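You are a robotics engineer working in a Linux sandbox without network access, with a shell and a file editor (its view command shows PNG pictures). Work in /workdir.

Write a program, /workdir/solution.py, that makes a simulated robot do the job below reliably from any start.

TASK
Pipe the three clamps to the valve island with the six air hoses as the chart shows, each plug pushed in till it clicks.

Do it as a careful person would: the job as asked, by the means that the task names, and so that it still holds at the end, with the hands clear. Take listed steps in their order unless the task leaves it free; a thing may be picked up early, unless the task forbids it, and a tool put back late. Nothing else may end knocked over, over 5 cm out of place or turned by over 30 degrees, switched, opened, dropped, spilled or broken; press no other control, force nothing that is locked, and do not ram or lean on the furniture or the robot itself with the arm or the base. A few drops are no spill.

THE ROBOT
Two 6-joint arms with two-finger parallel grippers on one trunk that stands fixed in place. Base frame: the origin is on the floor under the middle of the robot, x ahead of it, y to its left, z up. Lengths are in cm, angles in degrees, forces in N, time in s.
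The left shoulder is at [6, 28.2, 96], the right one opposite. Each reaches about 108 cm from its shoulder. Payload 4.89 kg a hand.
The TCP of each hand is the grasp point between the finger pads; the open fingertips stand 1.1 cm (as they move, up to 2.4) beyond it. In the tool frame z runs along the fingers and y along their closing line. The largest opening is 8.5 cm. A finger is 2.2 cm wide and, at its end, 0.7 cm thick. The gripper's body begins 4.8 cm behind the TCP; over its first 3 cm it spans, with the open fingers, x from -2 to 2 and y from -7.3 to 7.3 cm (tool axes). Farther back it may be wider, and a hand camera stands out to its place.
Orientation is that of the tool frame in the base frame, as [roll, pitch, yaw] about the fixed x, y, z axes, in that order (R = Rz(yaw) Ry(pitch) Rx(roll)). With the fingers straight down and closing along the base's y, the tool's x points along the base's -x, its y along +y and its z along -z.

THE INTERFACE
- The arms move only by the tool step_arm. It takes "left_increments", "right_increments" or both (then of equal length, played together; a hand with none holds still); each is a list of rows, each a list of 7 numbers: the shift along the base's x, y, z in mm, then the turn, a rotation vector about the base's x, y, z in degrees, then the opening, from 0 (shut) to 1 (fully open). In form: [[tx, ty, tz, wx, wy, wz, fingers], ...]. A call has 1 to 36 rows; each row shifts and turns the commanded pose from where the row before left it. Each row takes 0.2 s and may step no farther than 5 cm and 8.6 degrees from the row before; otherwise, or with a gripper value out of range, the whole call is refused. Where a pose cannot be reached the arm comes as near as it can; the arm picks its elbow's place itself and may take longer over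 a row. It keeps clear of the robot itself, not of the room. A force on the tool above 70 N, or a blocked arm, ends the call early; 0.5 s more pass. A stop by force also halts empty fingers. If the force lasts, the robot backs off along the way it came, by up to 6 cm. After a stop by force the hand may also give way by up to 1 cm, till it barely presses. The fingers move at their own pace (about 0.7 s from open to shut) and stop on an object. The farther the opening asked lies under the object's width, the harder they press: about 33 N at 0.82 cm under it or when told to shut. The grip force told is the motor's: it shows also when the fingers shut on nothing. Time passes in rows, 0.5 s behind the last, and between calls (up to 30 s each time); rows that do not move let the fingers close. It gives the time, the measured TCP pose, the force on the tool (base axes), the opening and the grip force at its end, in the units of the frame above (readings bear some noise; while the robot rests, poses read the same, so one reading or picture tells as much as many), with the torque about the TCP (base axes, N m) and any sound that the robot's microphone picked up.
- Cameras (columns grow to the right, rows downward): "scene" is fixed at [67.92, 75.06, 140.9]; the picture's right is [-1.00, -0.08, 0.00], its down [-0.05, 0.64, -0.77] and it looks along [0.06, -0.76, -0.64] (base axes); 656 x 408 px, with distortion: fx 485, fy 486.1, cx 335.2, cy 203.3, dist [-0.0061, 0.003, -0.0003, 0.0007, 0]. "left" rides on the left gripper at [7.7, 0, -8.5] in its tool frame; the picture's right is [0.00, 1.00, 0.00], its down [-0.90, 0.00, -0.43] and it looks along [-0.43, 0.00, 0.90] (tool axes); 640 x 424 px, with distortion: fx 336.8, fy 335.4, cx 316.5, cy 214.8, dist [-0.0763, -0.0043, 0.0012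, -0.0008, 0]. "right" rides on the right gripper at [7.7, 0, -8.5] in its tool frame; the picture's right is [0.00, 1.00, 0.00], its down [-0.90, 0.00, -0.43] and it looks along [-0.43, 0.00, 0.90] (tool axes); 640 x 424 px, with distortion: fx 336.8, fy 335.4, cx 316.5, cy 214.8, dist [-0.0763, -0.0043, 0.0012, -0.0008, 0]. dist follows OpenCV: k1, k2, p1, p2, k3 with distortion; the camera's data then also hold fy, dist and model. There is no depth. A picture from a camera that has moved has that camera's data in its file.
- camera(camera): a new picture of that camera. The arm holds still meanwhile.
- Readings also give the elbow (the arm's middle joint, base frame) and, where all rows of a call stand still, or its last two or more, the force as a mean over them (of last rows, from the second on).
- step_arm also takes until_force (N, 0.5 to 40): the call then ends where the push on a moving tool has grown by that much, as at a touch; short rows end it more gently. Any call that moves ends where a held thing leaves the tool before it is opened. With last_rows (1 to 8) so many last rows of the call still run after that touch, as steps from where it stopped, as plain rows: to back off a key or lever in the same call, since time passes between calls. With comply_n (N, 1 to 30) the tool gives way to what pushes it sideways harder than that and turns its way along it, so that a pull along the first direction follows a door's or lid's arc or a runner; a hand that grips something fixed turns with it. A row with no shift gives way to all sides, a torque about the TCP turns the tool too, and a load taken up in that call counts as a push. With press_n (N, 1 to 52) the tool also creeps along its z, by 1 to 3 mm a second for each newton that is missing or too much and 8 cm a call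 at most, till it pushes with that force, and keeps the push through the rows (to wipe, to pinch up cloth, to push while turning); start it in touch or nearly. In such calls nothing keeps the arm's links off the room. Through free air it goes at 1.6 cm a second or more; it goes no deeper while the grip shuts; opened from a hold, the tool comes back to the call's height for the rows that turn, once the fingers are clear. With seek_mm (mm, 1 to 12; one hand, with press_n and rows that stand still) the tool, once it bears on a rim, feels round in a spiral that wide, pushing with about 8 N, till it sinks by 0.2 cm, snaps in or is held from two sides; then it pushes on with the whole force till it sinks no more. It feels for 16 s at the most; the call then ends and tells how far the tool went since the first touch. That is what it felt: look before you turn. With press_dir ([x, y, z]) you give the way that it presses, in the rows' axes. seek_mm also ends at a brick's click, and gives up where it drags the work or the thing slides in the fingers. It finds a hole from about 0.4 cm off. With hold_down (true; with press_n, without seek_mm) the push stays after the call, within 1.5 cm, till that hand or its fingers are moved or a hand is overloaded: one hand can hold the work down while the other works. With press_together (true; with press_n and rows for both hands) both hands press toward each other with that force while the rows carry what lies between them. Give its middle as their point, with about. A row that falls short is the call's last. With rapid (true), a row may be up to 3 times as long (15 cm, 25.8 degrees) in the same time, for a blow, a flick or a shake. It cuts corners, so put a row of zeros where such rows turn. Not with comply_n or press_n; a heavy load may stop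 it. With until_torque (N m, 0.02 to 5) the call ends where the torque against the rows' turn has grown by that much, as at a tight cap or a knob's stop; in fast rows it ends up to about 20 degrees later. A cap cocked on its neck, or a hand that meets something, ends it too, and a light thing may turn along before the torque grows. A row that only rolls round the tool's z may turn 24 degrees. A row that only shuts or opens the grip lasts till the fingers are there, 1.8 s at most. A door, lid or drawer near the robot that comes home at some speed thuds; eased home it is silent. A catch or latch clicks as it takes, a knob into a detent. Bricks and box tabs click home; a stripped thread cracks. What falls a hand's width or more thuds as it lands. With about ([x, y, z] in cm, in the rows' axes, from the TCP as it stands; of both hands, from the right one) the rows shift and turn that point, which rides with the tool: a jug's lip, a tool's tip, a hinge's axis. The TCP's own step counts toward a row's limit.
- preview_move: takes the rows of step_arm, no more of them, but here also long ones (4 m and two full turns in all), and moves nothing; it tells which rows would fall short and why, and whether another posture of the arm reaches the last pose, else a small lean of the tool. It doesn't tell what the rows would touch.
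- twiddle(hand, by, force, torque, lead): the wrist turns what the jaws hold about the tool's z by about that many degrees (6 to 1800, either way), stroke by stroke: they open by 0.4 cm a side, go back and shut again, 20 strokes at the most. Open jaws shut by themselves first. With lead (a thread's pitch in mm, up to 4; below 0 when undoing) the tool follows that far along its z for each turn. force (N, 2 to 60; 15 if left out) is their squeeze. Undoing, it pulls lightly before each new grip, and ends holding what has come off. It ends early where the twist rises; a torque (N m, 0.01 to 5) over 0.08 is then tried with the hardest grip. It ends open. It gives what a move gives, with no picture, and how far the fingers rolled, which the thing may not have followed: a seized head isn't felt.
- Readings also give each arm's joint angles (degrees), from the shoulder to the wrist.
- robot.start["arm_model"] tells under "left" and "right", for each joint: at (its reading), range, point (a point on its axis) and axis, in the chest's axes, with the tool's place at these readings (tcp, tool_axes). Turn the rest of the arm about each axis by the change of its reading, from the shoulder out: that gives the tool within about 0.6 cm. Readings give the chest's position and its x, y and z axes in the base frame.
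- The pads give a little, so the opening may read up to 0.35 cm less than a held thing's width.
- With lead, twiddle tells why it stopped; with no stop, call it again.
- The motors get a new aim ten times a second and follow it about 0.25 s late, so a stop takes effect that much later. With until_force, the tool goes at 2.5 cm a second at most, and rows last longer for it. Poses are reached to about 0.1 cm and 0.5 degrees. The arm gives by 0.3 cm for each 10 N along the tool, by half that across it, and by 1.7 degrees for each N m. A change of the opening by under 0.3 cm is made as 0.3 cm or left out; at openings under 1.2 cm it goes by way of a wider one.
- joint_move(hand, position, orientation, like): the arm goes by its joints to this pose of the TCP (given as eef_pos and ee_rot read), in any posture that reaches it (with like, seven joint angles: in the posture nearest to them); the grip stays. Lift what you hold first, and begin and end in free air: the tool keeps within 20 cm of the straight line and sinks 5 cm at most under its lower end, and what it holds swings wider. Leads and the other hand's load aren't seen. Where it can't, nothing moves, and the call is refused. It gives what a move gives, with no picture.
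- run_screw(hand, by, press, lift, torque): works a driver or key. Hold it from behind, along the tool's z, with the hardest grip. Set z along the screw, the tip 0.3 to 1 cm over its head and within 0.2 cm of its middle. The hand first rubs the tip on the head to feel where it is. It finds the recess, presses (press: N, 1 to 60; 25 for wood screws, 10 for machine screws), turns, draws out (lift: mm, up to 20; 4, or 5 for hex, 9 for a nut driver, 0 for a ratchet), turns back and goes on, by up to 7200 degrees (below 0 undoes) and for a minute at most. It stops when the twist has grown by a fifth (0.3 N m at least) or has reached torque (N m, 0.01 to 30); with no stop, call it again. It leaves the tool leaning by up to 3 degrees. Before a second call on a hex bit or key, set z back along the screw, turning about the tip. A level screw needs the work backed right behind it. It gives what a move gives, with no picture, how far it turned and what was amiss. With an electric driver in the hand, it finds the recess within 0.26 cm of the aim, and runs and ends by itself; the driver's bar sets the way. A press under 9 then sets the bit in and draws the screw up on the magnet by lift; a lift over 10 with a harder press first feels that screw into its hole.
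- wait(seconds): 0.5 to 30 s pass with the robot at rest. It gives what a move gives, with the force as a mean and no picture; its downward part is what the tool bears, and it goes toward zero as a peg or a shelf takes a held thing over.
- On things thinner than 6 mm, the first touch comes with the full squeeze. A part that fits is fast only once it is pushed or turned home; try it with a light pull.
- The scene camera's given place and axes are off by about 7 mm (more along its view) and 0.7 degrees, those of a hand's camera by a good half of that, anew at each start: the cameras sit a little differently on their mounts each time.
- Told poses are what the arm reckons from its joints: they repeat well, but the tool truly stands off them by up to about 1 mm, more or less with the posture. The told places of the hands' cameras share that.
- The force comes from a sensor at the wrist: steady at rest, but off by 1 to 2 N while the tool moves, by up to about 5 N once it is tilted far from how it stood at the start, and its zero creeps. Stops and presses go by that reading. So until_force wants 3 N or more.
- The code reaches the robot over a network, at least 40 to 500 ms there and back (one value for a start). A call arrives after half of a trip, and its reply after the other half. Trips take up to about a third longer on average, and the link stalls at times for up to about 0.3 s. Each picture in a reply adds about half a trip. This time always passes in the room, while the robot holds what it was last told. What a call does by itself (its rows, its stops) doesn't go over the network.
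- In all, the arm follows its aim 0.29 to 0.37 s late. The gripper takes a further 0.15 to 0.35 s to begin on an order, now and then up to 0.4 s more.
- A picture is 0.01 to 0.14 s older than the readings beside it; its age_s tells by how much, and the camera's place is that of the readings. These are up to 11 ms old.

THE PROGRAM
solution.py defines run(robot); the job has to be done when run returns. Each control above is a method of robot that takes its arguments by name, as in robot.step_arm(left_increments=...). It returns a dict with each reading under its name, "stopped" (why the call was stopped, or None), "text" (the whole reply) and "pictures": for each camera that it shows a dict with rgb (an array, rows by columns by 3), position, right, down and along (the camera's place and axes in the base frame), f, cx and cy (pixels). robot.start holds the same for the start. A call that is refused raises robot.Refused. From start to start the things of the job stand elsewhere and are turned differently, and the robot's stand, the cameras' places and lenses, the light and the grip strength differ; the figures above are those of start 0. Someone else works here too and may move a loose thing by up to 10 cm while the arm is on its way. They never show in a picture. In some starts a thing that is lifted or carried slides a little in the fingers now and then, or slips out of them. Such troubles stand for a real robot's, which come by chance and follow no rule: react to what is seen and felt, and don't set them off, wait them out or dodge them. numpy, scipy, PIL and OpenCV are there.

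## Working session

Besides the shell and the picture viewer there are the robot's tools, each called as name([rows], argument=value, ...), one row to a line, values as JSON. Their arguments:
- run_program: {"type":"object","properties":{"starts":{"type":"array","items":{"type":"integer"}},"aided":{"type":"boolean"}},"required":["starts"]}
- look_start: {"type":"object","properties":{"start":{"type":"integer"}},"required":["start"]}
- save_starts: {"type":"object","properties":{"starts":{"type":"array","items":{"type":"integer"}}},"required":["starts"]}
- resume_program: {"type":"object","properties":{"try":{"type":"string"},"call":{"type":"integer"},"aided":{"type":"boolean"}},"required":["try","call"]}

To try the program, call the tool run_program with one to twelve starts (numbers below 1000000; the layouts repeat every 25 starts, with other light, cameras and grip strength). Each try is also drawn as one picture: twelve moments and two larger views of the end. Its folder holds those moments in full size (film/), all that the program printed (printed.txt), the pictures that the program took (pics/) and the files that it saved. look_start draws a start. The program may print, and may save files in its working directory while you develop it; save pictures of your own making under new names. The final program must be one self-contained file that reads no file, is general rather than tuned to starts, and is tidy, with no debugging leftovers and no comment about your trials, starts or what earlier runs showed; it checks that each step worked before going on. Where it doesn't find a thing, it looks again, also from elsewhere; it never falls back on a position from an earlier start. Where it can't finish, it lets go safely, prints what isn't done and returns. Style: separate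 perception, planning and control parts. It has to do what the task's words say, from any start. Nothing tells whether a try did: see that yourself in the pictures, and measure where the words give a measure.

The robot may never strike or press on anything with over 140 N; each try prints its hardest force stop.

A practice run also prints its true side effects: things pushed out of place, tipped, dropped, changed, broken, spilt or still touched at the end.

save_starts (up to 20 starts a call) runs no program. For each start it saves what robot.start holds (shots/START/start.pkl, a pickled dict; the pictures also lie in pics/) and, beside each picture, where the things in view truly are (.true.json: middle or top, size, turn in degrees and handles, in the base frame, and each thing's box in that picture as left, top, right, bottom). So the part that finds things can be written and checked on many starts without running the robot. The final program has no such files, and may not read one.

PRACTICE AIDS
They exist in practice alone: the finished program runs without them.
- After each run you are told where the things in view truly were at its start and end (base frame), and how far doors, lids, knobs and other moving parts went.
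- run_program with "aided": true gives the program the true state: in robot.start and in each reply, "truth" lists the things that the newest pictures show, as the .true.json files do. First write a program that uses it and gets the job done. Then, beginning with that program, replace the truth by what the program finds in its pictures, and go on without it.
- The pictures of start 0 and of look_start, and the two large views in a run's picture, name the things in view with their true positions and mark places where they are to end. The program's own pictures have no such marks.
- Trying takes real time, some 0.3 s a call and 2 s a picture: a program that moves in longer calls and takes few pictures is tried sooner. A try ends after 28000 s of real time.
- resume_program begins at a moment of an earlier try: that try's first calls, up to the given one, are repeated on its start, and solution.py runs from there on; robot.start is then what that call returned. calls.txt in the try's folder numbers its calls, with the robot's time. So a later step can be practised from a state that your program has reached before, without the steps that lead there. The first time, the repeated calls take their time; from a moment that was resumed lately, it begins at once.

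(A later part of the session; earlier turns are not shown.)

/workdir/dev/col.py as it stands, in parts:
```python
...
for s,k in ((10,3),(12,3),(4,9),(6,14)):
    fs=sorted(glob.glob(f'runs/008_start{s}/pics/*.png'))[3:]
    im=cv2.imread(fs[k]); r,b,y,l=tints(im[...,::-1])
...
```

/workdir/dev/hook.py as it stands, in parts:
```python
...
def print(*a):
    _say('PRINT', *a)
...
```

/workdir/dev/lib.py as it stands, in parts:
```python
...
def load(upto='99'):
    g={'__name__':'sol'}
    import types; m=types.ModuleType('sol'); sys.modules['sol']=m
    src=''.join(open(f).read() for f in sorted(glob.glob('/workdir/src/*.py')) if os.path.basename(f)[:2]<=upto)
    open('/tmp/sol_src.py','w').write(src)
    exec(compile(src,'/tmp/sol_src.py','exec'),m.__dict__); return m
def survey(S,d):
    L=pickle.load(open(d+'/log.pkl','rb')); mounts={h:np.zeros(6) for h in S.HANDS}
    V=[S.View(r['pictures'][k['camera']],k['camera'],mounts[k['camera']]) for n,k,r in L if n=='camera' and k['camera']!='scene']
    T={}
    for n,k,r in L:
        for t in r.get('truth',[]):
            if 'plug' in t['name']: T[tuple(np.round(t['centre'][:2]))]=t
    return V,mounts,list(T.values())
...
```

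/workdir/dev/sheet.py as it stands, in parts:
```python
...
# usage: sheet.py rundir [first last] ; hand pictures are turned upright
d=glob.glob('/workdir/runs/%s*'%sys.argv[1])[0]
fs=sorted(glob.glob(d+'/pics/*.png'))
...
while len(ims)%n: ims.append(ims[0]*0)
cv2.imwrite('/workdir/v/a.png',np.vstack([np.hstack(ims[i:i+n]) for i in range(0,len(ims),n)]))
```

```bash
                info = '' if h is None else '%s %s F%s o%.2f/%.0f' % (np.array(r[h + '_eef_pos']), np.array(r[h + '_ee_rot']), r[h + '_force'], r[h + '_opening'], r[h + '_finger_force'])
                went = [l for l in r['text'].split('\n') if 'since the first touch' in l]
                _say('  #%d t%.0f(%.0f) %s n%d %s %s %s %s %s' % (n, r['time'], _time.time() - t, ''.join(x[0] for x in hs), len(k[hs[0] + '_increments']) if hs else 0, opt or '', info, r.get('heard') or '', (r['stopped'] or '')[:110].replace('the force on the tool changed by as much as was asked; the commanded pose now lies', 'force'), went[0][-24:] if went else ''))
            return r
        return call
def _wrap(owner, name, before=None, after=None):
    f = owner[name] if isinstance(owner, dict) else getattr(owner, name)
    def g(*a, **k):
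        if before: before(*a, **k)
        r = f(*a, **k)
        if after: after(r, *a, **k)
        return r
    if isinstance(owner, dict): owner[name] = g
    else: setattr(owner, name, g)
_G = globals()
exec(_EXTRA)
_run = run
def run(robot):
    t = _time.time(); c = _time.process_time()
    try: _run(_Robot(robot))
    except Exception: _say('CRASH', _tb.format_exc())
    finally:
        _say('real %.0f cpu %.0f calls %d' % (_time.time() - t, _time.process_time() - c, len(_LOG)))
        if not _LIVE:
            st = dict(robot.start); st['pictures'] = {}
            _pickle.dump((st, _LOG), open('log.pkl', 'wb')); open('log.txt', 'w').write('\n'.join(_TXT) + '\n')
            _bi.print(' | '.join(l[:70] for l in _TXT if l.startswith(('PRINT', 'CRASH', 'real')))[-400:])
EOF
cat > dev/extra.py <<'EOF'
def _chart(self):
    P = self.scene.ports
    for a, b in ((1, 4), (2, 0), (3, 5)):
        for k in (0, 1):
            self.scene.partner[P[2*a+k]] = P[2*b+k]; self.scene.partner[P[2*b+k]] = P[2*a+k]
    r = self.scene.row
    self.look_from({'left': Pose(r.point(-10, 3, r.origin[2] + 22), tool_axes(0, 68)), 'right': Pose(np.array([52., -42, 108]), tool_axes(0, 0))})
    self.look_from({'left': Pose(r.point(-24, 8, r.origin[2] + 22), tool_axes(-5, 60))})
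Fitter.read_chart = _chart
_wrap(Fitter, 'find_ports', after=lambda r, s: _say('ports', r[0].position, r[-1].position, s.arms.mounts))
_wrap(Fitter, 'measure_bench', after=lambda r, s: _say('bench %.2f' % s.scene.bench))
def _sv(r, s):
    sc = s.scene
    _say('SURVEY', ' '.join('%d%s(%.0f,%.0f,h%.0f,%.2f)' % (sc.plugs.index(p), p.colour[0], *p.centre[:2], p.heading, p.score) for p in sc.loose()),
         '||', ' '.join('%d-%d v%.0f m%.0f' % (*map(sc.plugs.index, h.plugs), sc.votes.get(frozenset(h.plugs), 0), min(h.margin, 99)) for c in COLOURS for h in sc.hoses(c)))
_wrap(Fitter, 'survey', after=_sv)
_wrap(Fitter, 'connect', before=lambda s, j: _say('JOB', s.scene.plugs.index(j.plug), _P(j.plug), '-> port', s.scene.ports.index(j.port), j.port.position))
_wrap(Fitter, 'inspect', after=lambda r, s, h, p: _say('  inspect', _P(p)))
_wrap(Fitter, 'pick', before=lambda s, g: _say('  pick', g.hand, g.tilt, g.pose.position, 'open', g.opening, 'w', g.width, 'clutter %.2f' % g.clutter))
_wrap(_G, 'find_held_plug', after=lambda r, v, e, t: _say('  held', _P(r), None if r is None else r.centre - e.centre))
_wrap(_G, 'sight_port', after=lambda r, v, p: _say('  ring', r - p.position))
EOF
cat > dev/build.sh <<'EOF'
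#!/bin/bash
# build.sh [final]
cd /workdir
cat src/*.py > solution.py
if [ "$1" != final ]; then
  python3 - <<'PY'
import os
e=open('/workdir/dev/extra.py').read()
if os.path.exists('/workdir/dev/extra2.py'): e+=open('/workdir/dev/extra2.py').read()
open('/workdir/solution.py','a').write('\n_EXTRA = '+repr(e)+open('/workdir/dev/hook.py').read())
PY
fi
python3 -c "import ast;ast.parse(open('/workdir/solution.py').read())" && wc -l solution.py
EOF
chmod +x dev/build.sh; dev/build.sh
cd dev && python3 - <<'EOF'
from lib import *
S=load(); st=pickle.load(open('/workdir/shots/0/start.pkl','rb'))
K={h:S.Kinematics(st['arm_model'][h],st) for h in S.HANDS}
t=time.time()
for x in (75,80,85):
    print(x,[round(K['left'].slack(S.Pose(np.array([x,y,80.1]),S.tool_axes(0,15)))) for y in range(-25,50,5)])
print([round(K['left'].slack(S.Pose(np.array([70,20,77.]),S.tool_axes(h,15)))) for h in range(-180,180,20)])
print([round(K['right'].slack(S.Pose(np.array([70,-20,77.]),S.tool_axes(h,15)))) for h in range(-180,180,20)])
print(time.time()-t)
CAL=pickle.load(open('/workdir/dev/cal008.pkl','rb'))
for d,m,P in CAL:
    V,mounts,T=survey(S,d)
    for h in m: mounts[h][:]=m[h]
    row=S.Row([S.Port(*p) for p in P]); t=time.time()
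    print(d[-7:],S.find_bench_height(V[:2],row,lambda p:row.local(p)[0]<-3),row.origin,time.time()-t)
EOF
```

```text
1255 solution.py
75 [11, 35, 48, 55, 59, 62, 65, 68, 70, 70, 67, 65, 63, 63, 63]
80 [0, 11, 33, 46, 53, 57, 60, 63, 65, 67, 68, 69, 70, 70, 70]
85 [0, 0, 0, 29, 41, 50, 54, 57, 60, 62, 63, 64, 65, 65, 65]
[2, 19, 38, 57, 70, 66, 63, 60, 60, 60, 62, 66, 66, 65, 62, 42, 24, 6]
[0, 6, 24, 42, 62, 65, 66, 66, 62, 60, 60, 60, 63, 66, 70, 57, 38, 19]
0.08759093284606934
_start1 73.9229899901872 [83.59  0.49 77.92] 0.9417176246643066
start10 73.99413620473018 [78.49 10.49 78.01] 0.8933446407318115
start12 74.04019022594565 [88.51 -4.62 77.97] 0.850623369216919
start15 73.98372876587632 [78.57 -4.47 78.01] 0.9577994346618652
_start2 73.96963504529248 [88.49 -4.55 77.98] 0.8429696559906006
start25 73.97078394141101 [88.5   0.47 78.03] 0.919806957244873
_start3 73.95253147088924 [88.65 -4.51 77.97] 0.8883285522460938
_start4 73.95395457759057 [88.56  5.49 77.96] 0.9531471729278564
_start5 74.04204239995696 [78.5   5.57 78.03] 0.8872127532958984
_start6 73.91242287148472 [83.52 -9.52 77.95] 0.9171526432037354
_start7 73.96109030692628 [83.64 10.56 77.96] 0.9119706153869629
_start8 73.90388324565453 [83.48 -9.46 77.87] 0.8913974761962891
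```

run_program(starts=[0,3,5])

```text
start 0: the program ran to its end; ended at 533 s after 302 calls; force stops 0; side effects: none; picture: runs/009_start0/film.png
truly, at the start (base frame, cm): blue air hose middle [69.4, 34.3, 74.3]; blue hose plug middle [82.0, 34.6, 74.7], turned -100.0 degrees; blue hose plug middle [81.1, 29.8, 74.7], turned -100.0 degrees; red air hose middle [71.5, 19.0, 74.3]; red hose plug middle [84.1, 17.6, 74.7], turned -107.0 degrees; red hose plug middle [82.6, 13.0, 74.7], turned -107.0 degrees; red air hose middle [67.9, 9.2, 74.3]; red hose plug middle [80.2, 6.5, 74.7], turned -113.0 degrees; red hose plug middle [78.2, 2.1, 74.7], turned -113.0 degrees; blue air hose middle [66.3, -5.0, 74.3]; blue hose plug middle [78.7, -3.5, 74.7], turned -94.0 degrees; blue hose plug middle [78.4, -8.3, 74.7], turned -94.0 degrees; red air hose middle [63.5, -16.1, 74.3]; red hose plug middle [76.1, -16.9, 74.7], turned -105.0 degrees; red hose plug middle [74.8, -21.5, 74.7], turned -105.0 degrees; blue air hose middle [62.8, -31.9, 74.3]
truly, at the end (base frame, cm): blue air hose middle [74.5, 26.6, 75.1]; blue hose plug middle [87.0, 27.6, 77.9], turned -90.0 degrees; blue hose plug middle [85.8, 28.5, 74.8], turned -68.0 degrees; red air hose middle [76.2, 13.8, 75.9]; red hose plug middle [87.6, 23.4, 78.0], turned -90.0 degrees; red hose plug middle [87.5, 4.0, 78.0], turned -90.0 degrees; red air hose middle [75.7, -8.1, 77.6]; red hose plug middle [82.7, 4.5, 74.8], turned -45.0 degrees; blue air hose middle [77.6, 2.3, 76.1]; blue hose plug middle [87.6, 16.0, 78.0], turned -90.0 degrees; red air hose middle [76.4, -17.8, 76.4]; red hose plug middle [86.9, -5.7, 75.2], turned -52.0 degrees; red hose plug middle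 [87.5, -26.6, 78.0], turned -90.0 degrees; blue air hose middle [74.5, -21.7, 75.4]; blue hose plug middle [87.5, -22.4, 78.0], turned -89.0 degrees; hose chart middle [116.8, 1.4, 87.3], turned -95.0 degrees
ain: no grasp | PRINT Trying again: no grasp | PRINT Trying again: no hand reaches | PRINT Trying again: no hand reaches | PRINT Trying again: no hand reaches | PRINT Trying again: no hand reaches | PRINT Trying again: no hand reaches | PRINT Trying again: no hand reaches | PRINT Trying again: no grasp | PRINT Trying again: no grasp | PRINT Not finished: too many tries | real 1167 cpu 86 calls 302

start 3: the program ran to its end; ended at 654 s after 323 calls; force stops 0; side effects: none; picture: runs/009_start3/film.png
truly, at the start (base frame, cm): blue air hose middle [70.1, 30.9, 74.3]; blue hose plug middle [82.5, 28.7, 74.7], turned -111.0 degrees; blue hose plug middle [80.8, 24.2, 74.7], turned -111.0 degrees; red air hose middle [69.3, 14.4, 74.3]; red hose plug middle [81.8, 13.1, 74.7], turned -107.0 degrees; red hose plug middle [80.4, 8.5, 74.7], turned -107.0 degrees; red air hose middle [70.5, -1.2, 74.3]; red hose plug middle [81.9, 4.0, 74.7], turned -76.0 degrees; red hose plug middle [83.0, -0.7, 74.7], turned -76.0 degrees; blue air hose middle [71.4, -11.3, 74.3]; blue hose plug middle [83.7, -8.8, 74.7], turned -89.0 degrees; blue hose plug middle [83.8, -13.6, 74.7], turned -89.0 degrees; red air hose middle [67.8, -19.3, 74.3]; red hose plug middle [80.4, -19.4, 74.7], turned -102.0 degrees; red hose plug middle [79.4, -24.1, 74.7], turned -102.0 degrees; blue air hose middle [69.0, -38.4, 74.3]
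truly, at the end (base frame, cm): blue air hose middle [74.9, 21.7, 75.2]; blue hose plug middle [87.6, 22.6, 78.0], turned -90.0 degrees; blue hose plug middle [86.2, 22.1, 74.7], turned -74.0 degrees; red air hose middle [76.2, 8.7, 76.2]; red hose plug middle [87.6, 18.4, 78.0], turned -90.0 degrees; red hose plug middle [87.5, -1.0, 78.0], turned -90.0 degrees; red air hose middle [77.4, -6.5, 76.5]; red hose plug middle [87.5, 7.0, 78.0], turned -90.0 degrees; red hose plug middle [86.8, -20.5, 78.1], turned -93.0 degrees; blue air hose middle [77.6, -2.8, 76.4]; blue hose plug middle [87.5, 11.0, 78.0], turned -89.0 degrees; blue hose plug middle [87.5, -16.4, 78.0], turned -90.0 degrees; red air hose middle [76.2, -20.8, 76.1]; red hose plug middle [86.9, -9.2, 78.0], turned -86.0 degrees; red hose plug middle [87.5, -31.6, 78.0], turned -90.0 degrees; blue air hose middle [75.1, -27.1, 75.1]
id not click | PRINT Trying again: no hand reaches | PRINT Trying again: no hand reaches | PRINT Trying again: no hand reaches | PRINT Trying again: no hand reaches | PRINT Trying again: no hand reaches | PRINT Trying again: something lies under the fingers | PRINT Trying again: no hand reaches | PRINT Trying again: no hand reaches | PRINT Not finished: too many tries | real 1337 cpu 126 calls 323

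start 5: the program ran to its end; ended at 462 s after 296 calls; force stops 0; side effects: none; picture: runs/009_start5/film.png
truly, at the start (base frame, cm): blue air hose middle [57.4, 39.9, 74.3]; blue hose plug middle [69.1, 35.4, 74.7], turned -122.0 degrees; blue hose plug middle [66.5, 31.3, 74.7], turned -122.0 degrees; red air hose middle [58.2, 19.0, 74.3]; red hose plug middle [69.7, 24.2, 74.7], turned -77.0 degrees; red hose plug middle [70.8, 19.5, 74.7], turned -77.0 degrees; red air hose middle [61.8, 6.8, 74.3]; red hose plug middle [73.7, 10.7, 74.7], turned -83.0 degrees; red hose plug middle [74.3, 5.9, 74.7], turned -83.0 degrees; blue air hose middle [60.7, -1.1, 74.3]; blue hose plug middle [72.8, 2.3, 74.7], turned -86.0 degrees; blue hose plug middle [73.1, -2.5, 74.7], turned -86.0 degrees; red air hose middle [58.8, -11.6, 74.3]; red hose plug middle [71.4, -10.8, 74.7], turned -98.0 degrees; red hose plug middle [70.7, -15.6, 74.7], turned -98.0 degrees; blue air hose middle [62.7, -29.8, 74.3]
truly, at the end (base frame, cm): blue air hose middle [66.2, 22.8, 76.1]; blue hose plug middle [77.6, 32.6, 78.0], turned -90.0 degrees; blue hose plug middle [77.5, 13.0, 78.0], turned -90.0 degrees; red air hose middle [66.1, 18.7, 76.3]; red hose plug middle [77.6, 28.4, 78.0], turned -90.0 degrees; red hose plug middle [77.5, 9.0, 78.0], turned -90.0 degrees; red air hose middle [64.5, 14.2, 75.0]; red hose plug middle [77.5, 17.0, 78.0], turned -89.0 degrees; red hose plug middle [74.7, 5.7, 74.8], turned -114.0 degrees; blue air hose middle [64.1, -4.5, 75.1]; blue hose plug middle [74.2, 3.1, 74.8], turned -71.0 degrees; blue hose plug middle [77.5, -6.4, 78.0], turned -90.0 degrees; red air hose middle [66.6, -10.3, 76.4]; red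 hose plug middle [77.5, 1.0, 78.0], turned -90.0 degrees; red hose plug middle [77.5, -21.6, 78.0], turned -90.0 degrees; blue air hose middle [69.0, -6.7, 79.0]
 Trying again: no hand reaches | PRINT Trying again: no hand reaches | PRINT Trying again: no hand reaches | PRINT Trying again: no hand reaches | PRINT Trying again: no hand reaches | PRINT Trying again: no hand reaches | PRINT Trying again: no hand reaches | PRINT Trying again: no hand reaches | PRINT Trying again: no hand reaches | PRINT Not finished: too many tries | real 1034 cpu 63 calls 296
```

```bash
cd /workdir && head -n 130 runs/009_start5/log.txt | cut -c1-250
```

```text
  #1 t2(2) lr n6     
  #2 cam left
  #3 cam right
  #4 t4(2) lr n4     
  #5 cam left
  #6 cam right
  #7 t7(3) lr n4     
  #8 cam left
  #9 cam right
  #10 t10(2) lr n4     
  #11 cam left
  #12 cam right
  #13 t13(3) lr n6     
  #14 cam left
  #15 cam right
  #16 t15(2) lr n6     
  #17 cam left
  #18 cam right
ports [78.51 32.68 77.99] [ 78.54 -21.53  77.98] {'left': array([ 0.14, -0.12,  0.59, -0.11,  0.25, -0.56]), 'right': array([ 0.28, -0.04, -0.54, -0.03,  0.33,  0.34])}
  #19 t19(4) lr n8     
  #20 cam left
  #21 cam right
  #22 t21(2) l n4  [54.54 13.57 99.93] [-179.6   60.1  175.1] F[1.8, -1.1, -1.6] o8.51/0   
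  #23 cam left
  #24 t25(3) lr n8     
  #25 cam left
  #26 cam right
bench 73.90
  #27 t28(3) lr n3     
  #28 cam left
  #29 cam right
SURVEY 0b(74,-25,h9,0.93) 1b(75,-30,h8,0.91) 2b(73,-3,h2,0.91) 3b(72,2,h2,0.89) 4b(69,36,h-31,0.85) 5b(66,32,h-32,0.82) 6r(70,-15,h-9,0.92) 7r(71,-11,h-12,0.95) 8r(73,11,h6,0.89) 9r(74,6,h5,0.89) 10r(70,20,h12,0.84) 11r(69,24,h13,0.74) || 0-1 v12 m22
JOB 1 b(74.86 -29.89 74.65 h8 p-0.0 s0.91) -> port 10 [ 78.48 -17.32  77.99]
  #30 t34(5) lr n8     
  #31 cam right
  inspect b(74.83 -29.88 74.65 h11 p-0.0 s0.93)
  pick right 15.0 [ 73.96 -30.05  76.66] open 2.7 w 1.5 clutter 0.00
  #32 t36(2) r n5  [ 73.91 -30.03  78.82] [-179.7   15.  -169. ] F[0.8, 0.8, 1.4] o2.68/0   
  #33 t38(2) r n8 {'until_force': 4} [ 73.96 -29.98  76.67] [-179.7   15.  -169. ] F[1.1, 1.0, 1.1] o2.64/0   
  #34 t40(2) r n1  [ 73.96 -29.98  76.66] [ 179.9   14.8 -169.1] F[1.3, 1.1, 1.3] o1.47/34   
  #35 t44(9) r n14  [ 72.65 -17.33  79.95] [-179.9   15.   180. ] F[1.4, 1.1, 1.3] o1.47/33   
  #36 cam right
  held b(73.42 -17.31 78.07 h-1 p-4.3 s0.79) [-0.11  0.02  0.12]
  ring [ 0.   -0.01 -0.02]
  #37 t45(3) r n3  [ 74.28 -17.43  79.87] [-179.9   19.5 -178.7] F[1.3, 0.8, 1.0] o1.47/34   
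  #38 t47(4) r n20 {'until_force': 4} [ 74.6  -17.41  79.82] [-179.9   19.5 -178.8] F[0.8, 0.9, 1.3] o1.47/34  stopped in row 6 (right hand): the force on the tool changed by as much as was asked; the commanded pose now l 
  #39 t52(13) r n3 {'press_n': 24, 'seek_mm': 4} [ 76.35 -17.38  79.97] [-179.2   11.8 -178.8] F[-1.3, 0.1, 1.1] o1.47/34 snap stopped in row 3 (right hand): it sank and bears again, or is held from two sides; the commanded pose is now t ouch: [1.53,
  #40 t54(3) r n1  [ 76.35 -17.38  79.97] [-179.2   11.8 -178.8] F[0.7, 0.3, 0.7] o2.55/0   
  #41 t55(1) r n4  [ 76.37 -17.37  89.83] [-179.2   11.8 -178.8] F[1.5, 0.7, 0.4] o2.55/0   
  #42 t58(2) lr n7     
  #43 cam left
  #44 cam right
SURVEY 0b(75,-23,h-36,0.87) 2b(73,-2,h2,0.93) 3b(72,2,h2,0.90) 4b(69,36,h-31,0.89) 5b(66,32,h-32,0.85) 6r(70,-15,h-9,0.91) 7r(71,-11,h-12,0.95) 8r(73,11,h5,0.89) 9r(74,6,h5,0.90) 10r(70,20,h12,0.86) 11r(69,24,h11,0.75) || 0-1 v11 m33 2-3 v12 m33 4-5 
JOB 0 b(74.60 -23.07 74.65 h-36 p-0.0 s0.87) -> port 6 [78.49  5.08 77.99]
  #45 t63(5) lr n8     
  #46 cam right
  inspect b(74.56 -23.05 74.65 h-37 p-0.0 s0.98)
  pick right 15.0 [ 73.85 -22.52  76.66] open 2.7 w 1.5 clutter 0.00
  #47 t65(2) r n5  [ 73.91 -22.48  78.85] [-179.6   15.   143.7] F[0.8, -0.3, 1.0] o2.73/0   
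  #48 t68(3) r n8 {'until_force': 4} [ 73.8  -22.47  76.64] [179.9  15.1 143.6] F[1.2, -0.1, 0.6] o2.73/0   
  #49 t69(2) r n1  [ 73.8  -22.48  76.64] [179.9  15.1 143.6] F[1.2, 0.1, 0.7] o1.47/34   
  #50 t74(16) r n21  [72.53  5.08 79.98] [179.8  15.1 179.7] F[1.3, 0.3, 1.2] o1.47/34   
  #51 cam right
  held b(73.48 5.12 78.01 h-1 p-4.0 s0.83) [0.   0.04 0.02]
  ring [ 0.   -0.02 -0.06]
  #52 t76(4) r n3  [74.14  5.06 79.89] [-179.7   18.9 -179.6] F[1.0, 0.1, 0.6] o1.47/34   
  #53 t78(5) r n20 {'until_force': 4} [74.48  4.99 79.87] [-179.9   19.1 -179.6] F[1.2, 1.0, 1.1] o1.47/34  stopped in row 9 (right hand): the force on the tool changed by as much as was asked; the commanded pose now l 
  #54 t84(15) r n3 {'press_n': 24, 'seek_mm': 4} [76.22  5.06 79.94] [-179.4   12.6 -179.8] F[-1.3, 0.8, -0.4] o1.47/34 snap stopped in row 3 (right hand): it sank and bears again, or is held from two sides; the commanded pose is now t ouch: [1.71, 0
  #55 t85(2) r n1  [76.23  5.06 79.94] [-179.4   12.6 -179.8] F[0.7, 0.5, 0.8] o2.55/0   
  #56 t87(1) r n4  [76.21  5.04 89.84] [-179.4   12.6 -179.8] F[1.0, 0.5, 0.7] o2.55/0   
  #57 t89(2) lr n7     
  #58 cam left
  #59 cam right
SURVEY 2b(73,-2,h5,0.85) 3b(72,2,h2,0.85) 4b(69,36,h-31,0.87) 5b(66,32,h-31,0.82) 6r(70,-15,h-12,0.85) 7r(71,-11,h-12,0.00) 8r(73,11,h7,0.91) 9r(74,6,h5,0.91) 10r(70,20,h12,0.85) 11r(69,24,h11,0.74) || 2-3 v12 m38 4-5 v10 m38 6-7 v12 m40 8-9 v11 m39 
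JOB 8 r(73.31 10.74 74.65 h7 p-0.0 s0.91) -> port 3 [78.53 17.08 78.  ]
  #60 t95(5) lr n7     
  #61 cam left
  inspect r(73.49 10.78 74.65 h7 p-0.0 s0.96)
  pick left 15.0 [72.61 10.67 76.66] open 2.7 w 1.5 clutter 0.00
  #62 t97(2) l n5  [72.61 10.63 78.88] [ 179.9   14.9 -172.9] F[0.5, -0.6, -0.2] o2.73/0   
  #63 t99(2) l n8 {'until_force': 4} [72.62 10.62 76.65] [ 179.9   14.9 -172.9] F[0.7, -0.5, -0.3] o2.73/0   
  #64 t100(2) l n1  [72.62 10.63 76.68] [ 179.9   14.9 -172.9] F[0.7, -0.2, 0.3] o1.47/34   
  #65 t104(9) l n11  [72.67 17.17 79.98] [-179.9   15.  -179.8] F[0.9, 0.2, 0.0] o1.47/34   
  #66 cam left
  held r(73.46 17.28 77.95 h-1 p-2.5 s0.83) [-0.09  0.11 -0.  ]
  ring [-0.    0.04 -0.  ]
  #67 t105(3) l n3  [74.33 16.89 79.99] [-179.9   17.7 -179.1] F[0.1, 0.1, -0.3] o1.47/35   
  #68 t108(6) l n21 {'until_force': 4} [74.88 16.91 79.96] [-179.9   17.7 -179.1] F[-0.2, -0.3, -1.3] o1.47/34  stopped in row 10 (left hand): the force on the tool changed by as much as was asked; the commanded pose now l 
  #69 t114(15) l n3 {'press_n': 24, 'seek_mm': 4} [76.62 16.94 79.99] [ 179.5   10.8 -179.2] F[-2.5, -0.4, 0.4] o1.47/34 snap stopped in row 3 (left hand): it sank and bears again, or is held from two sides; the commanded pose is now th touch: [1.74,
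  #70 t115(3) l n1  [76.62 16.94 79.99] [ 179.5   10.8 -179.1] F[0.5, -0.2, 0.2] o2.55/0   
  #71 t117(1) l n4  [76.63 16.97 89.89] [ 179.5   10.8 -179.1] F[0.8, 0.0, -0.8] o2.55/0   
  #72 t120(2) lr n7     
  #73 cam left
  #74 cam right
SURVEY 2b(73,-2,h5,0.82) 3b(73,2,h3,0.83) 4b(69,36,h-31,0.86) 5b(66,32,h-31,0.81) 6r(70,-15,h-12,0.85) 7r(71,-11,h-12,0.00) 9r(74,6,h-17,0.90) 10r(70,20,h12,0.85) 11r(69,24,h12,0.78) || 2-3 v12 m41 4-5 v10 m41 6-7 v12 m42 8-9 v12 m42 10-11 v11 m42
JOB 9 r(74.44 5.82 74.65 h-17 p-0.0 s0.90) -> port 9 [ 78.56 -10.52  77.98]
PRINT Trying again: no hand reaches
  #75 t124(3) lr n1     
  #76 cam left
  #77 cam right
SURVEY 2b(73,-2,h4,0.82) 3b(73,2,h2,0.84) 4b(69,36,h-31,0.84) 5b(66,32,h-31,0.84) 6r(70,-15,h-13,0.85) 7r(71,-11,h-12,0.00) 9r(74,6,h-17,0.90) 10r(71,20,h12,0.86) 11r(69,24,h11,0.74) || 2-3 v12 m43 4-5 v10 m43 6-7 v12 m44 8-9 v12 m44 10-11 v11 m44
JOB 9 r(74.47 5.82 74.65 h-17 p-0.0 s0.90) -> port 9 [ 78.56 -10.52  77.98]
PRINT Trying again: no hand reaches
  #78 t128(4) lr n1     
  #79 cam left
  #80 cam right
SURVEY 2b(73,-2,h4,0.86) 3b(73,2,h2,0.81) 4b(69,36,h-31,0.87) 5b(66,32,h-32,0.81) 6r(70,-15,h-13,0.82) 7r(71,-11,h-12,0.00) 9r(74,6,h-17,0.91) 10r(70,19,h12,0.86) 11r(69,24,h11,0.78) || 2-3 v12 m44 4-5 v11 m44 6-7 v12 m45 8-9 v12 m45 10-11 v11 m45
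JOB 9 r(74.46 5.80 74.65 h-17 p-0.0 s0.91) -> port 9 [ 78.56 -10.52  77.98]
PRINT Trying again: no hand reaches
  #81 t132(3) lr n1     
  #82 cam left
  #83 cam right
SURVEY 2b(73,-2,h4,0.85) 3b(73,2,h2,0.83) 4b(69,36,h-31,0.89) 5b(66,32,h-32,0.87) 6r(70,-15,h-12,0.82) 7r(71,-11,h-12,0.00) 9r(74,6,h-19,0.89) 10r(70,20,h12,0.85) 11r(69,24,h13,0.72) || 2-3 v11 m43 4-5 v10 m43 6-7 v12 m45 8-9 v12 m45 10-11 v11 m45
JOB 2 b(72.71 -2.48 74.65 h4 p-0.0 s0.85) -> port 8 [78.5  -6.32 77.98]
  #84 t137(4) lr n7     
  #85 cam right
  inspect b(72.75 -2.44 74.65 h4 p-0.0 s0.94)
  pick right 15.0 [71.87 -2.51 76.66] open 2.2 w 1.5 clutter 0.01
  #86 t139(2) r n5  [71.9  -2.59 78.88] [ 179.8   15.2 -175.6] F[1.5, 0.6, 0.9] o2.24/0   
  #87 t142(5) r n8 {'until_force': 4} [71.89 -2.49 76.69] [ 179.8   15.1 -176.1] F[1.6, 0.9, 1.3] o2.24/0   
  #88 t143(3) r n1  [71.9  -2.5  76.69] [ 179.8   15.1 -176.1] F[1.7, 0.8, 1.4] o1.47/34   
  #89 t145(8) r n9  [72.66 -6.29 79.96] [ 180.    15.  -179.8] F[1.6, -0.1, 1.2] o1.47/34   
  #90 cam right
  held b(73.46 -6.26 77.94 h-1 p-3.4 s0.79) [-0.05  0.03  0.02]
  ring [-0.    0.01 -0.06]
  #91 t147(3) r n3  [74.21 -6.33 79.92] [-179.9   18.5 -178.9] F[1.2, 0.7, 0.4] o1.47/34   
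  #92 t150(6) r n21 {'until_force': 4} [74.71 -6.37 79.92] [-179.9   18.5 -178.9] F[1.0, 0.7, 1.1] o1.47/34  stopped in row 10 (right hand): the force on the tool changed by as much as was asked; the commanded pose now  
  #93 t156(19) r n3 {'press_n': 24, 'seek_mm': 4} [76.52 -6.34 80.03] [-179.     9.7 -179.3] F[-1.1, -0.4, 1.7] o1.47/34 snap stopped in row 3 (right hand): it sank and bears again, or is held from two sides; the commanded pose is now t touch: [1.8, 
  #94 t158(3) r n1  [76.52 -6.34 80.03] [-179.     9.7 -179.3] F[0.6, 0.4, 0.3] o2.55/0   
  #95 t159(2) r n4  [76.51 -6.35 89.87] [-179.     9.7 -179.3] F[1.1, 0.7, 0.2] o2.55/0   
```

View /workdir/runs/009_start5/film.png

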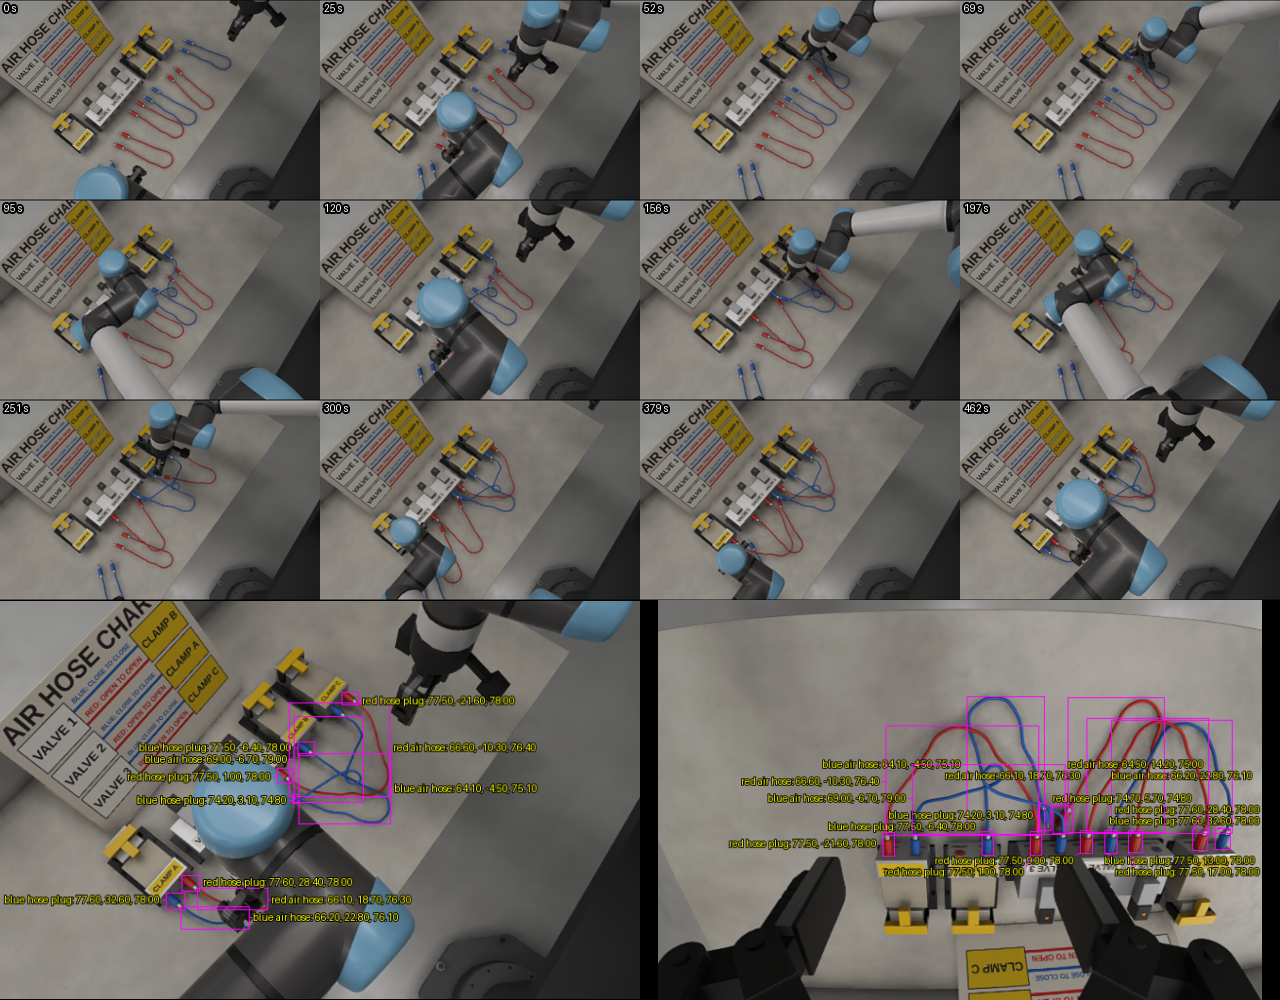

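```bash
cd /workdir && cat > dev/brief.py <<'EOF'
import sys,glob,re
for d in sorted(sum((glob.glob('/workdir/runs/%s'%a) for a in sys.argv[1:]),[])):
    print('=====',d[14:]); cur=''; last=None
    def flush():
        global cur,last
        if cur and re.sub(r'[-\d.]','',cur)!=last: print(cur[:330])
        last=re.sub(r'[-\d.]','',cur) if 'pick' not in cur and 'cl' not in cur else None; cur=''
    for l in open(d+'/log.txt'):
        l=l.rstrip(); w=l.split()
        if not w: continue
        if w[0].startswith('#'):
            n=w[0]
            if 'seek_mm' in l:
                m=re.search(r'touch: (\[.*)',l); cur+=' seek%s%s'%(m.group(1) if m else '',' SNAP' if 'snap' in l else ' --')
            elif 'snap' in l: cur+=' SNAP'
            elif 'pop' in l: cur+=' POP'
            elif 'thud' in l: cur+=' THUD'
        elif w[0]=='JOB': flush(); cur='%s %s %s>%s'%(n,w[1],re.sub(r'\.\d+ ',' ',' '.join(w[2:6]))+')',w[10])
        elif w[0]=='pick': cur+=' %s%s o%s w%s cl%s'%(w[1][0],w[2][:-2],w[-5],w[-3],w[-1])
        elif w[0]=='held': cur+=' held '+(' '.join(w[4:]) if len(w)>3 else 'None')
        elif w[0]=='PRINT': cur+=' !! '+' '.join(w[1:]).replace('Trying again: ','')[:70]
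        elif w[0]=='NOTE': cur+=' '+' '.join(w[1:])
        elif w[0] in('real','CRASH','bench','chart'): flush(); print(l)
    flush()
EOF
python3 dev/brief.py '009_*'
cat > dev/pics.py <<'EOF'
# pics.py RUN n1,n2,... [crop] : pictures by call number (the first camera call at or after each)
import sys,glob,pickle,os,cv2,numpy as np
def files(d):
    st,L=pickle.load(open(d+'/log.pkl','rb'))
    fs=[f for f in sorted(glob.glob(d+'/pics/*.png'),key=lambda f:int(os.path.basename(f).split('_')[0])) if not os.path.basename(f).startswith('000_')]
    calls=[i+1 for i,(n,k,r) in enumerate(L) if n=='camera']
    return dict(zip(calls[::-1],fs[::-1]))
if __name__=='__main__':
    d=glob.glob('/workdir/runs/%s'%sys.argv[1])[0]; F=files(d); ims=[]
    mode=sys.argv[3] if len(sys.argv)>3 else ''
    for n in map(int,sys.argv[2].split(',')):
        n=min(c for c in F if c>=n); im=cv2.imread(F[n])
        if 'scene' not in F[n]: im=im[::-1,::-1]
        im=cv2.resize(im,(640,424))
        if mode=='o': im=im[90:,60:580].copy()
        if mode=='h': im=cv2.resize(im[40:240,220:420],None,fx=2,fy=2,interpolation=cv2.INTER_CUBIC)
        cv2.putText(im,str(n),(5,im.shape[0]-8),0,0.6,(0,255,0),2); ims.append(im)
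    n=min(len(ims),3 if len(ims)!=4 else 2) if mode!='h' else min(len(ims),4)
    while len(ims)%n: ims.append(ims[0]*0)
    cv2.imwrite('/workdir/v/a.png',np.vstack([np.hstack(ims[i:i+n]) for i in range(0,len(ims),n)]))
EOF
ls runs/009_start0/pics | wc -l; grep -c cam runs/009_start0/log.txt
```

```text
===== 009_start0
bench 73.84
#26 11 r(83 17 74 h-17)>1 l15 o2.7 w1.5 cl0.00 held h-1 p-2.8 s0.75) [-0.06 0.16 0.06] seek SNAP
#41 6 r(82 13 74 h-26)>5 l15 o2.7 w1.5 cl0.00 held h-1 p-3.4 s0.79) [0.09 0.15 0.02] seek SNAP
#56 5 b(81 34 74 h-9)>0 l15 o2.7 w1.5 cl0.00 held h-0 p-4.3 s0.79) [-0.32 0.11 0.36] seek[0.63, 0.05, 0.2] -- !! the plug did not click
#71 5 b(88 28 74 h-1)>0 !! no hand reaches
#77 1 b(85 28 74 h24)>4 !! a blue plug is not where it was
#83 1 b(85 28 74 h24)>4 !! no grasp
#89 1 b(88 28 74 h-0)>0 !! no hand reaches
#92 10 r(79 6 74 h-24)>3 l15 o2.7 w1.5 cl0.84 !! something lies under the fingers
#100 10 r(79 6 74 h-24)>3 l15 o2.7 w1.5 cl0.98 !! something lies under the fingers
#108 10 r(79 6 74 h-23)>3 l15 o2.7 w1.5 cl0.92 !! something lies under the fingers
#116 9 r(77 2 74 h-22)>9 r15 o2.7 w1.5 cl0.00 held h-3 p-3.1 s0.71) [ 0.53 0.04 -0.27] seek -- !! the plug did not click
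#131 9 r(85 -15 74 h-19)>9 r15 o2.7 w1.5 cl0.00 held h-2 p-8.7 s0.71) [ 0.67 0.04 -0.42] seek SNAP
#146 2 b(77 -8 74 h-6)>8 r15 o2.7 w1.5 cl0.00 held h-1 p-3.7 s0.79) [-0.07 0.07 -0. ] seek[1.3, 0.02, 0.23] SNAP
#161 0 b(82 -1 74 h17)>2 l15 o2.7 w1.5 cl0.00 held h-0 p-2.7 s0.83) [-0.05 0.17 0. ] seek SNAP
#176 7 r(74 -21 74 h-19)>11 r15 o2.7 w1.5 cl0.00 held h-1 p-2.4 s0.71) [ 0.46 0.01 -0.35] seek SNAP
#191 8 r(79 -14 74 h34)>7 r15 o2.7 w1.5 cl0.49 held h1 p-0.5 s0.62) [ 0.56 0.15 -0.44] seek -- !! the plug did not click
#206 8 r(87 -5 74 h52)>7 !! no hand reaches
#215 4 b(74 -31 74 h12)>10 r15 o2.7 w1.5 cl0.00 held h-2 p-2.0 s0.75) [ 0.33 0.03 -0.33] seek SNAP
#230 3 b(85 -20 74 h-9)>6 !! no hand reaches
#257 5 b(85 28 74 h24)>4 !! a blue plug is not where it was
#263 5 b(85 28 74 h23)>4 !! no grasp
#275 3 b(85 -20 74 h-14)>6 !! no hand reaches
#293 5 b(85 28 74 h23)>4 !! no grasp
#299 5 b(85 28 74 h24)>4 !! no grasp !! Not finished: too many tries
real 1167 cpu 86 calls 302
===== 009_start3
bench 73.96
#26 1 b(83 -13 74 h-1)>8 r15 o2.7 w1.5 cl0.00 held h-0 p-1.3 s0.75) [ 0.41 0.09 -0.32] seek -- !! the plug did not click
#41 1 b(85 -15 74 h7)>8 r15 o2.7 w1.5 cl0.00 held h-1 p-2.2 s0.83) [0.01 0.1 0. ] seek SNAP
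#56 0 b(84 -8 74 h11)>2 l15 o2.7 w1.5 cl0.00 !! stopped in row 6 (left hand): the held thing left the tool; the comman
#67 0 b(85 -7 74 h19)>2 l15 o2.7 w1.5 cl0.00 held h1 p-3.0 s0.75) [-0.04 -0.01 -0.01] seek SNAP
#82 11 r(81 3 74 h12)>3 l15 o2.7 w1.5 cl0.00 held h-0 p-2.8 s0.88) [-0.09 0.06 -0.01] seek SNAP
#97 7 r(86 -0 74 h-2)>9 r15 o2.7 w1.5 cl0.00 held h-3 p-16.2 s0.58) [-0.12 0.09 0.12] seek -- !! the plug did not click
#112 7 r(88 -20 74 h-2)>9 !! no hand reaches
#133 5 b(82 28 74 h-20)>0 l15 o2.7 w1.5 cl0.00 held h1 p-1.8 s0.79) [ 0.01 0.02 -0.01] seek SNAP
#148 4 b(85 22 74 h16)>4 !! no hand reaches
#157 10 r(81 13 74 h-16)>1 l15 o2.7 w1.5 cl0.00 held h-0 p-2.8 s0.83) [-0.02 0.05 -0.01] seek SNAP
#181 2 b(80 -34 74 h29)>10 r15 o2.7 w1.5 cl0.00 held h-0 p-2.1 s1.00) [-0.11 0.1 -0.02] seek[1.39, 0.0, 0.1] SNAP
#196 3 b(85 -25 74 h-9)>6 !! no hand reaches
#205 8 r(79 -23 74 h-14)>11 r15 o2.7 w1.5 cl0.83 held h-0 p-1.8 s0.83) [-0.06 0.09 -0.01] seek[1.22, 0.0, 0.1] SNAP
#220 6 r(81 -18 74 h20)>7 r15 o2.7 w1.5 cl0.41 !! the fingers closed to 0.37 cm
#230 6 r(82 -19 74 h24)>7 r15 o2.7 w1.5 cl0.53 !! something lies under the fingers
#238 6 r(82 -19 74 h25)>7 r15 o2.7 w1.5 cl0.54 !! the right hand fell short of its aim
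#249 3 b(86 -23 74 h7)>6 !! no hand reaches
#267 6 r(82 -9 74 h57)>7 r15 o2.7 w1.5 cl0.00 held h-2 p-10.4 s0.58) [ 0.85 0.08 -0.44] seek -- !! the plug did not click
#282 6 r(88 -10 74 h2)>7 !! no hand reaches
#297 9 r(81 7 74 h-30)>5 l15 o2.2 w1.5 cl0.92 !! something lies under the fingers
#305 9 r(81 7 74 h-36)>5 l15 o2.2 w1.5 cl0.76 held h0 p-3.2 s0.79) [-0.02 0.05 -0. ] seek SNAP
#320 3 b(86 -23 74 h5)>6 !! no hand reaches
#323 3 b(86 -23 74 h5)>6 !! no hand reaches !! Not finished: too many tries
real 1337 cpu 126 calls 323
===== 009_start5
bench 73.90
#29 1 b(74 -29 74 h8)>10 r15 o2.7 w1.5 cl0.00 held h-1 p-4.3 s0.79) [-0.11 0.02 0.12] seek SNAP
#44 0 b(74 -23 74 h-36)>6 r15 o2.7 w1.5 cl0.00 held h-1 p-4.0 s0.83) [0. 0.04 0.02] seek SNAP
#59 8 r(73 10 74 h7)>3 l15 o2.7 w1.5 cl0.00 held h-1 p-2.5 s0.83) [-0.09 0.11 -0. ] seek[1.74, 0.02, 0.0] SNAP
#74 9 r(74 5 74 h-17)>9 !! no hand reaches
#83 2 b(72 -2 74 h4)>8 r15 o2.2 w1.5 cl0.01 held h-1 p-3.4 s0.79) [-0.05 0.03 0.02] seek[1.8, 0.01, 0.09] SNAP
#98 3 b(73 3 74 h19)>2 l15 o2.7 w1.5 cl0.73 !! something lies under the fingers
#106 3 b(74 3 74 h18)>2 l15 o2.7 w1.5 cl0.66 !! something lies under the fingers
#114 3 b(73 3 74 h19)>2 l15 o2.7 w1.5 cl0.66 !! something lies under the fingers
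#122 6 r(70 -15 74 h-13)>11 r15 o2.2 w1.5 cl0.27 !! something lies under the fingers
#130 6 r(70 -15 74 h-14)>11 r15 o2.7 w1.5 cl0.30 held h1 p-4.1 s0.88) [-0.11 0.04 -0.01] seek SNAP
#145 7 r(72 -10 74 h26)>7 r15 o2.7 w1.5 cl0.00 held h-0 p-4.3 s0.83) [-0.01 0.04 0.01] seek SNAP
#160 11 r(69 24 74 h11)>1 l15 o2.7 w1.5 cl0.00 held h-0 p-1.8 s0.96) [-0.07 0.11 -0.02] seek[1.39, 0.0, 0.13] SNAP
#175 10 r(72 18 74 h-27)>5 l15 o2.2 w1.5 cl0.01 !! something lies under the fingers
#183 10 r(72 18 74 h-28)>5 l15 o2.7 w1.5 cl0.02 !! something lies under the fingers
#191 10 r(72 18 74 h-27)>5 l15 o2.2 w1.5 cl0.07 held h-2 p-17.6 s0.62) [ 0.72 0.12 -0.24] seek SNAP
#206 4 b(68 35 74 h-31)>0 l15 o2.7 w1.5 cl0.00 held h-0 p-1.4 s0.83) [0.14 0.15 0. ] seek SNAP
#221 5 b(73 24 74 h-20)>4 l15 o2.7 w1.5 cl0.00 held h-1 p-3.7 s0.79) [-0.03 0.1 0.01] seek[1.76, -0.1, 0.0] SNAP
#236 3 b(74 3 74 h19)>2 !! no hand reaches
#245 9 r(74 5 74 h-24)>9 !! no hand reaches
#254 3 b(74 3 74 h19)>2 !! no hand reaches
#263 9 r(74 5 74 h-23)>9 !! no hand reaches
#272 3 b(74 3 74 h19)>2 !! no hand reaches
#281 9 r(74 5 74 h-24)>9 !! no hand reaches
#290 3 b(74 3 74 h19)>2 !! no hand reaches
#296 3 b(74 3 74 h19)>2 !! no hand reaches !! Not finished: too many tries
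real 1034 cpu 63 calls 296
260
127
```

```bash
cd /workdir && grep -B1 "  held" runs/009_start0/log.txt | grep cam | awk '{print $1}' | tr -d '#' | tr '\n' ','; echo; grep -B1 "  held" runs/009_start3/log.txt | grep cam | awk '{print $1}' | tr -d '#' | tr '\n' ','; echo; grep -B1 "  held" runs/009_start5/log.txt | grep cam | awk '{print $1}' | tr -d '#' | tr '\n' ','; python3 dev/pics.py 009_start0 $(grep -B1 "  held" runs/009_start0/log.txt | grep cam | awk '{print $1}' | tr -d '#' | paste -sd,) h
```

```text
33,48,63,123,138,153,168,183,198,222,
33,48,74,89,104,140,164,188,212,274,312,
36,51,66,90,137,152,167,198,213,228,
```

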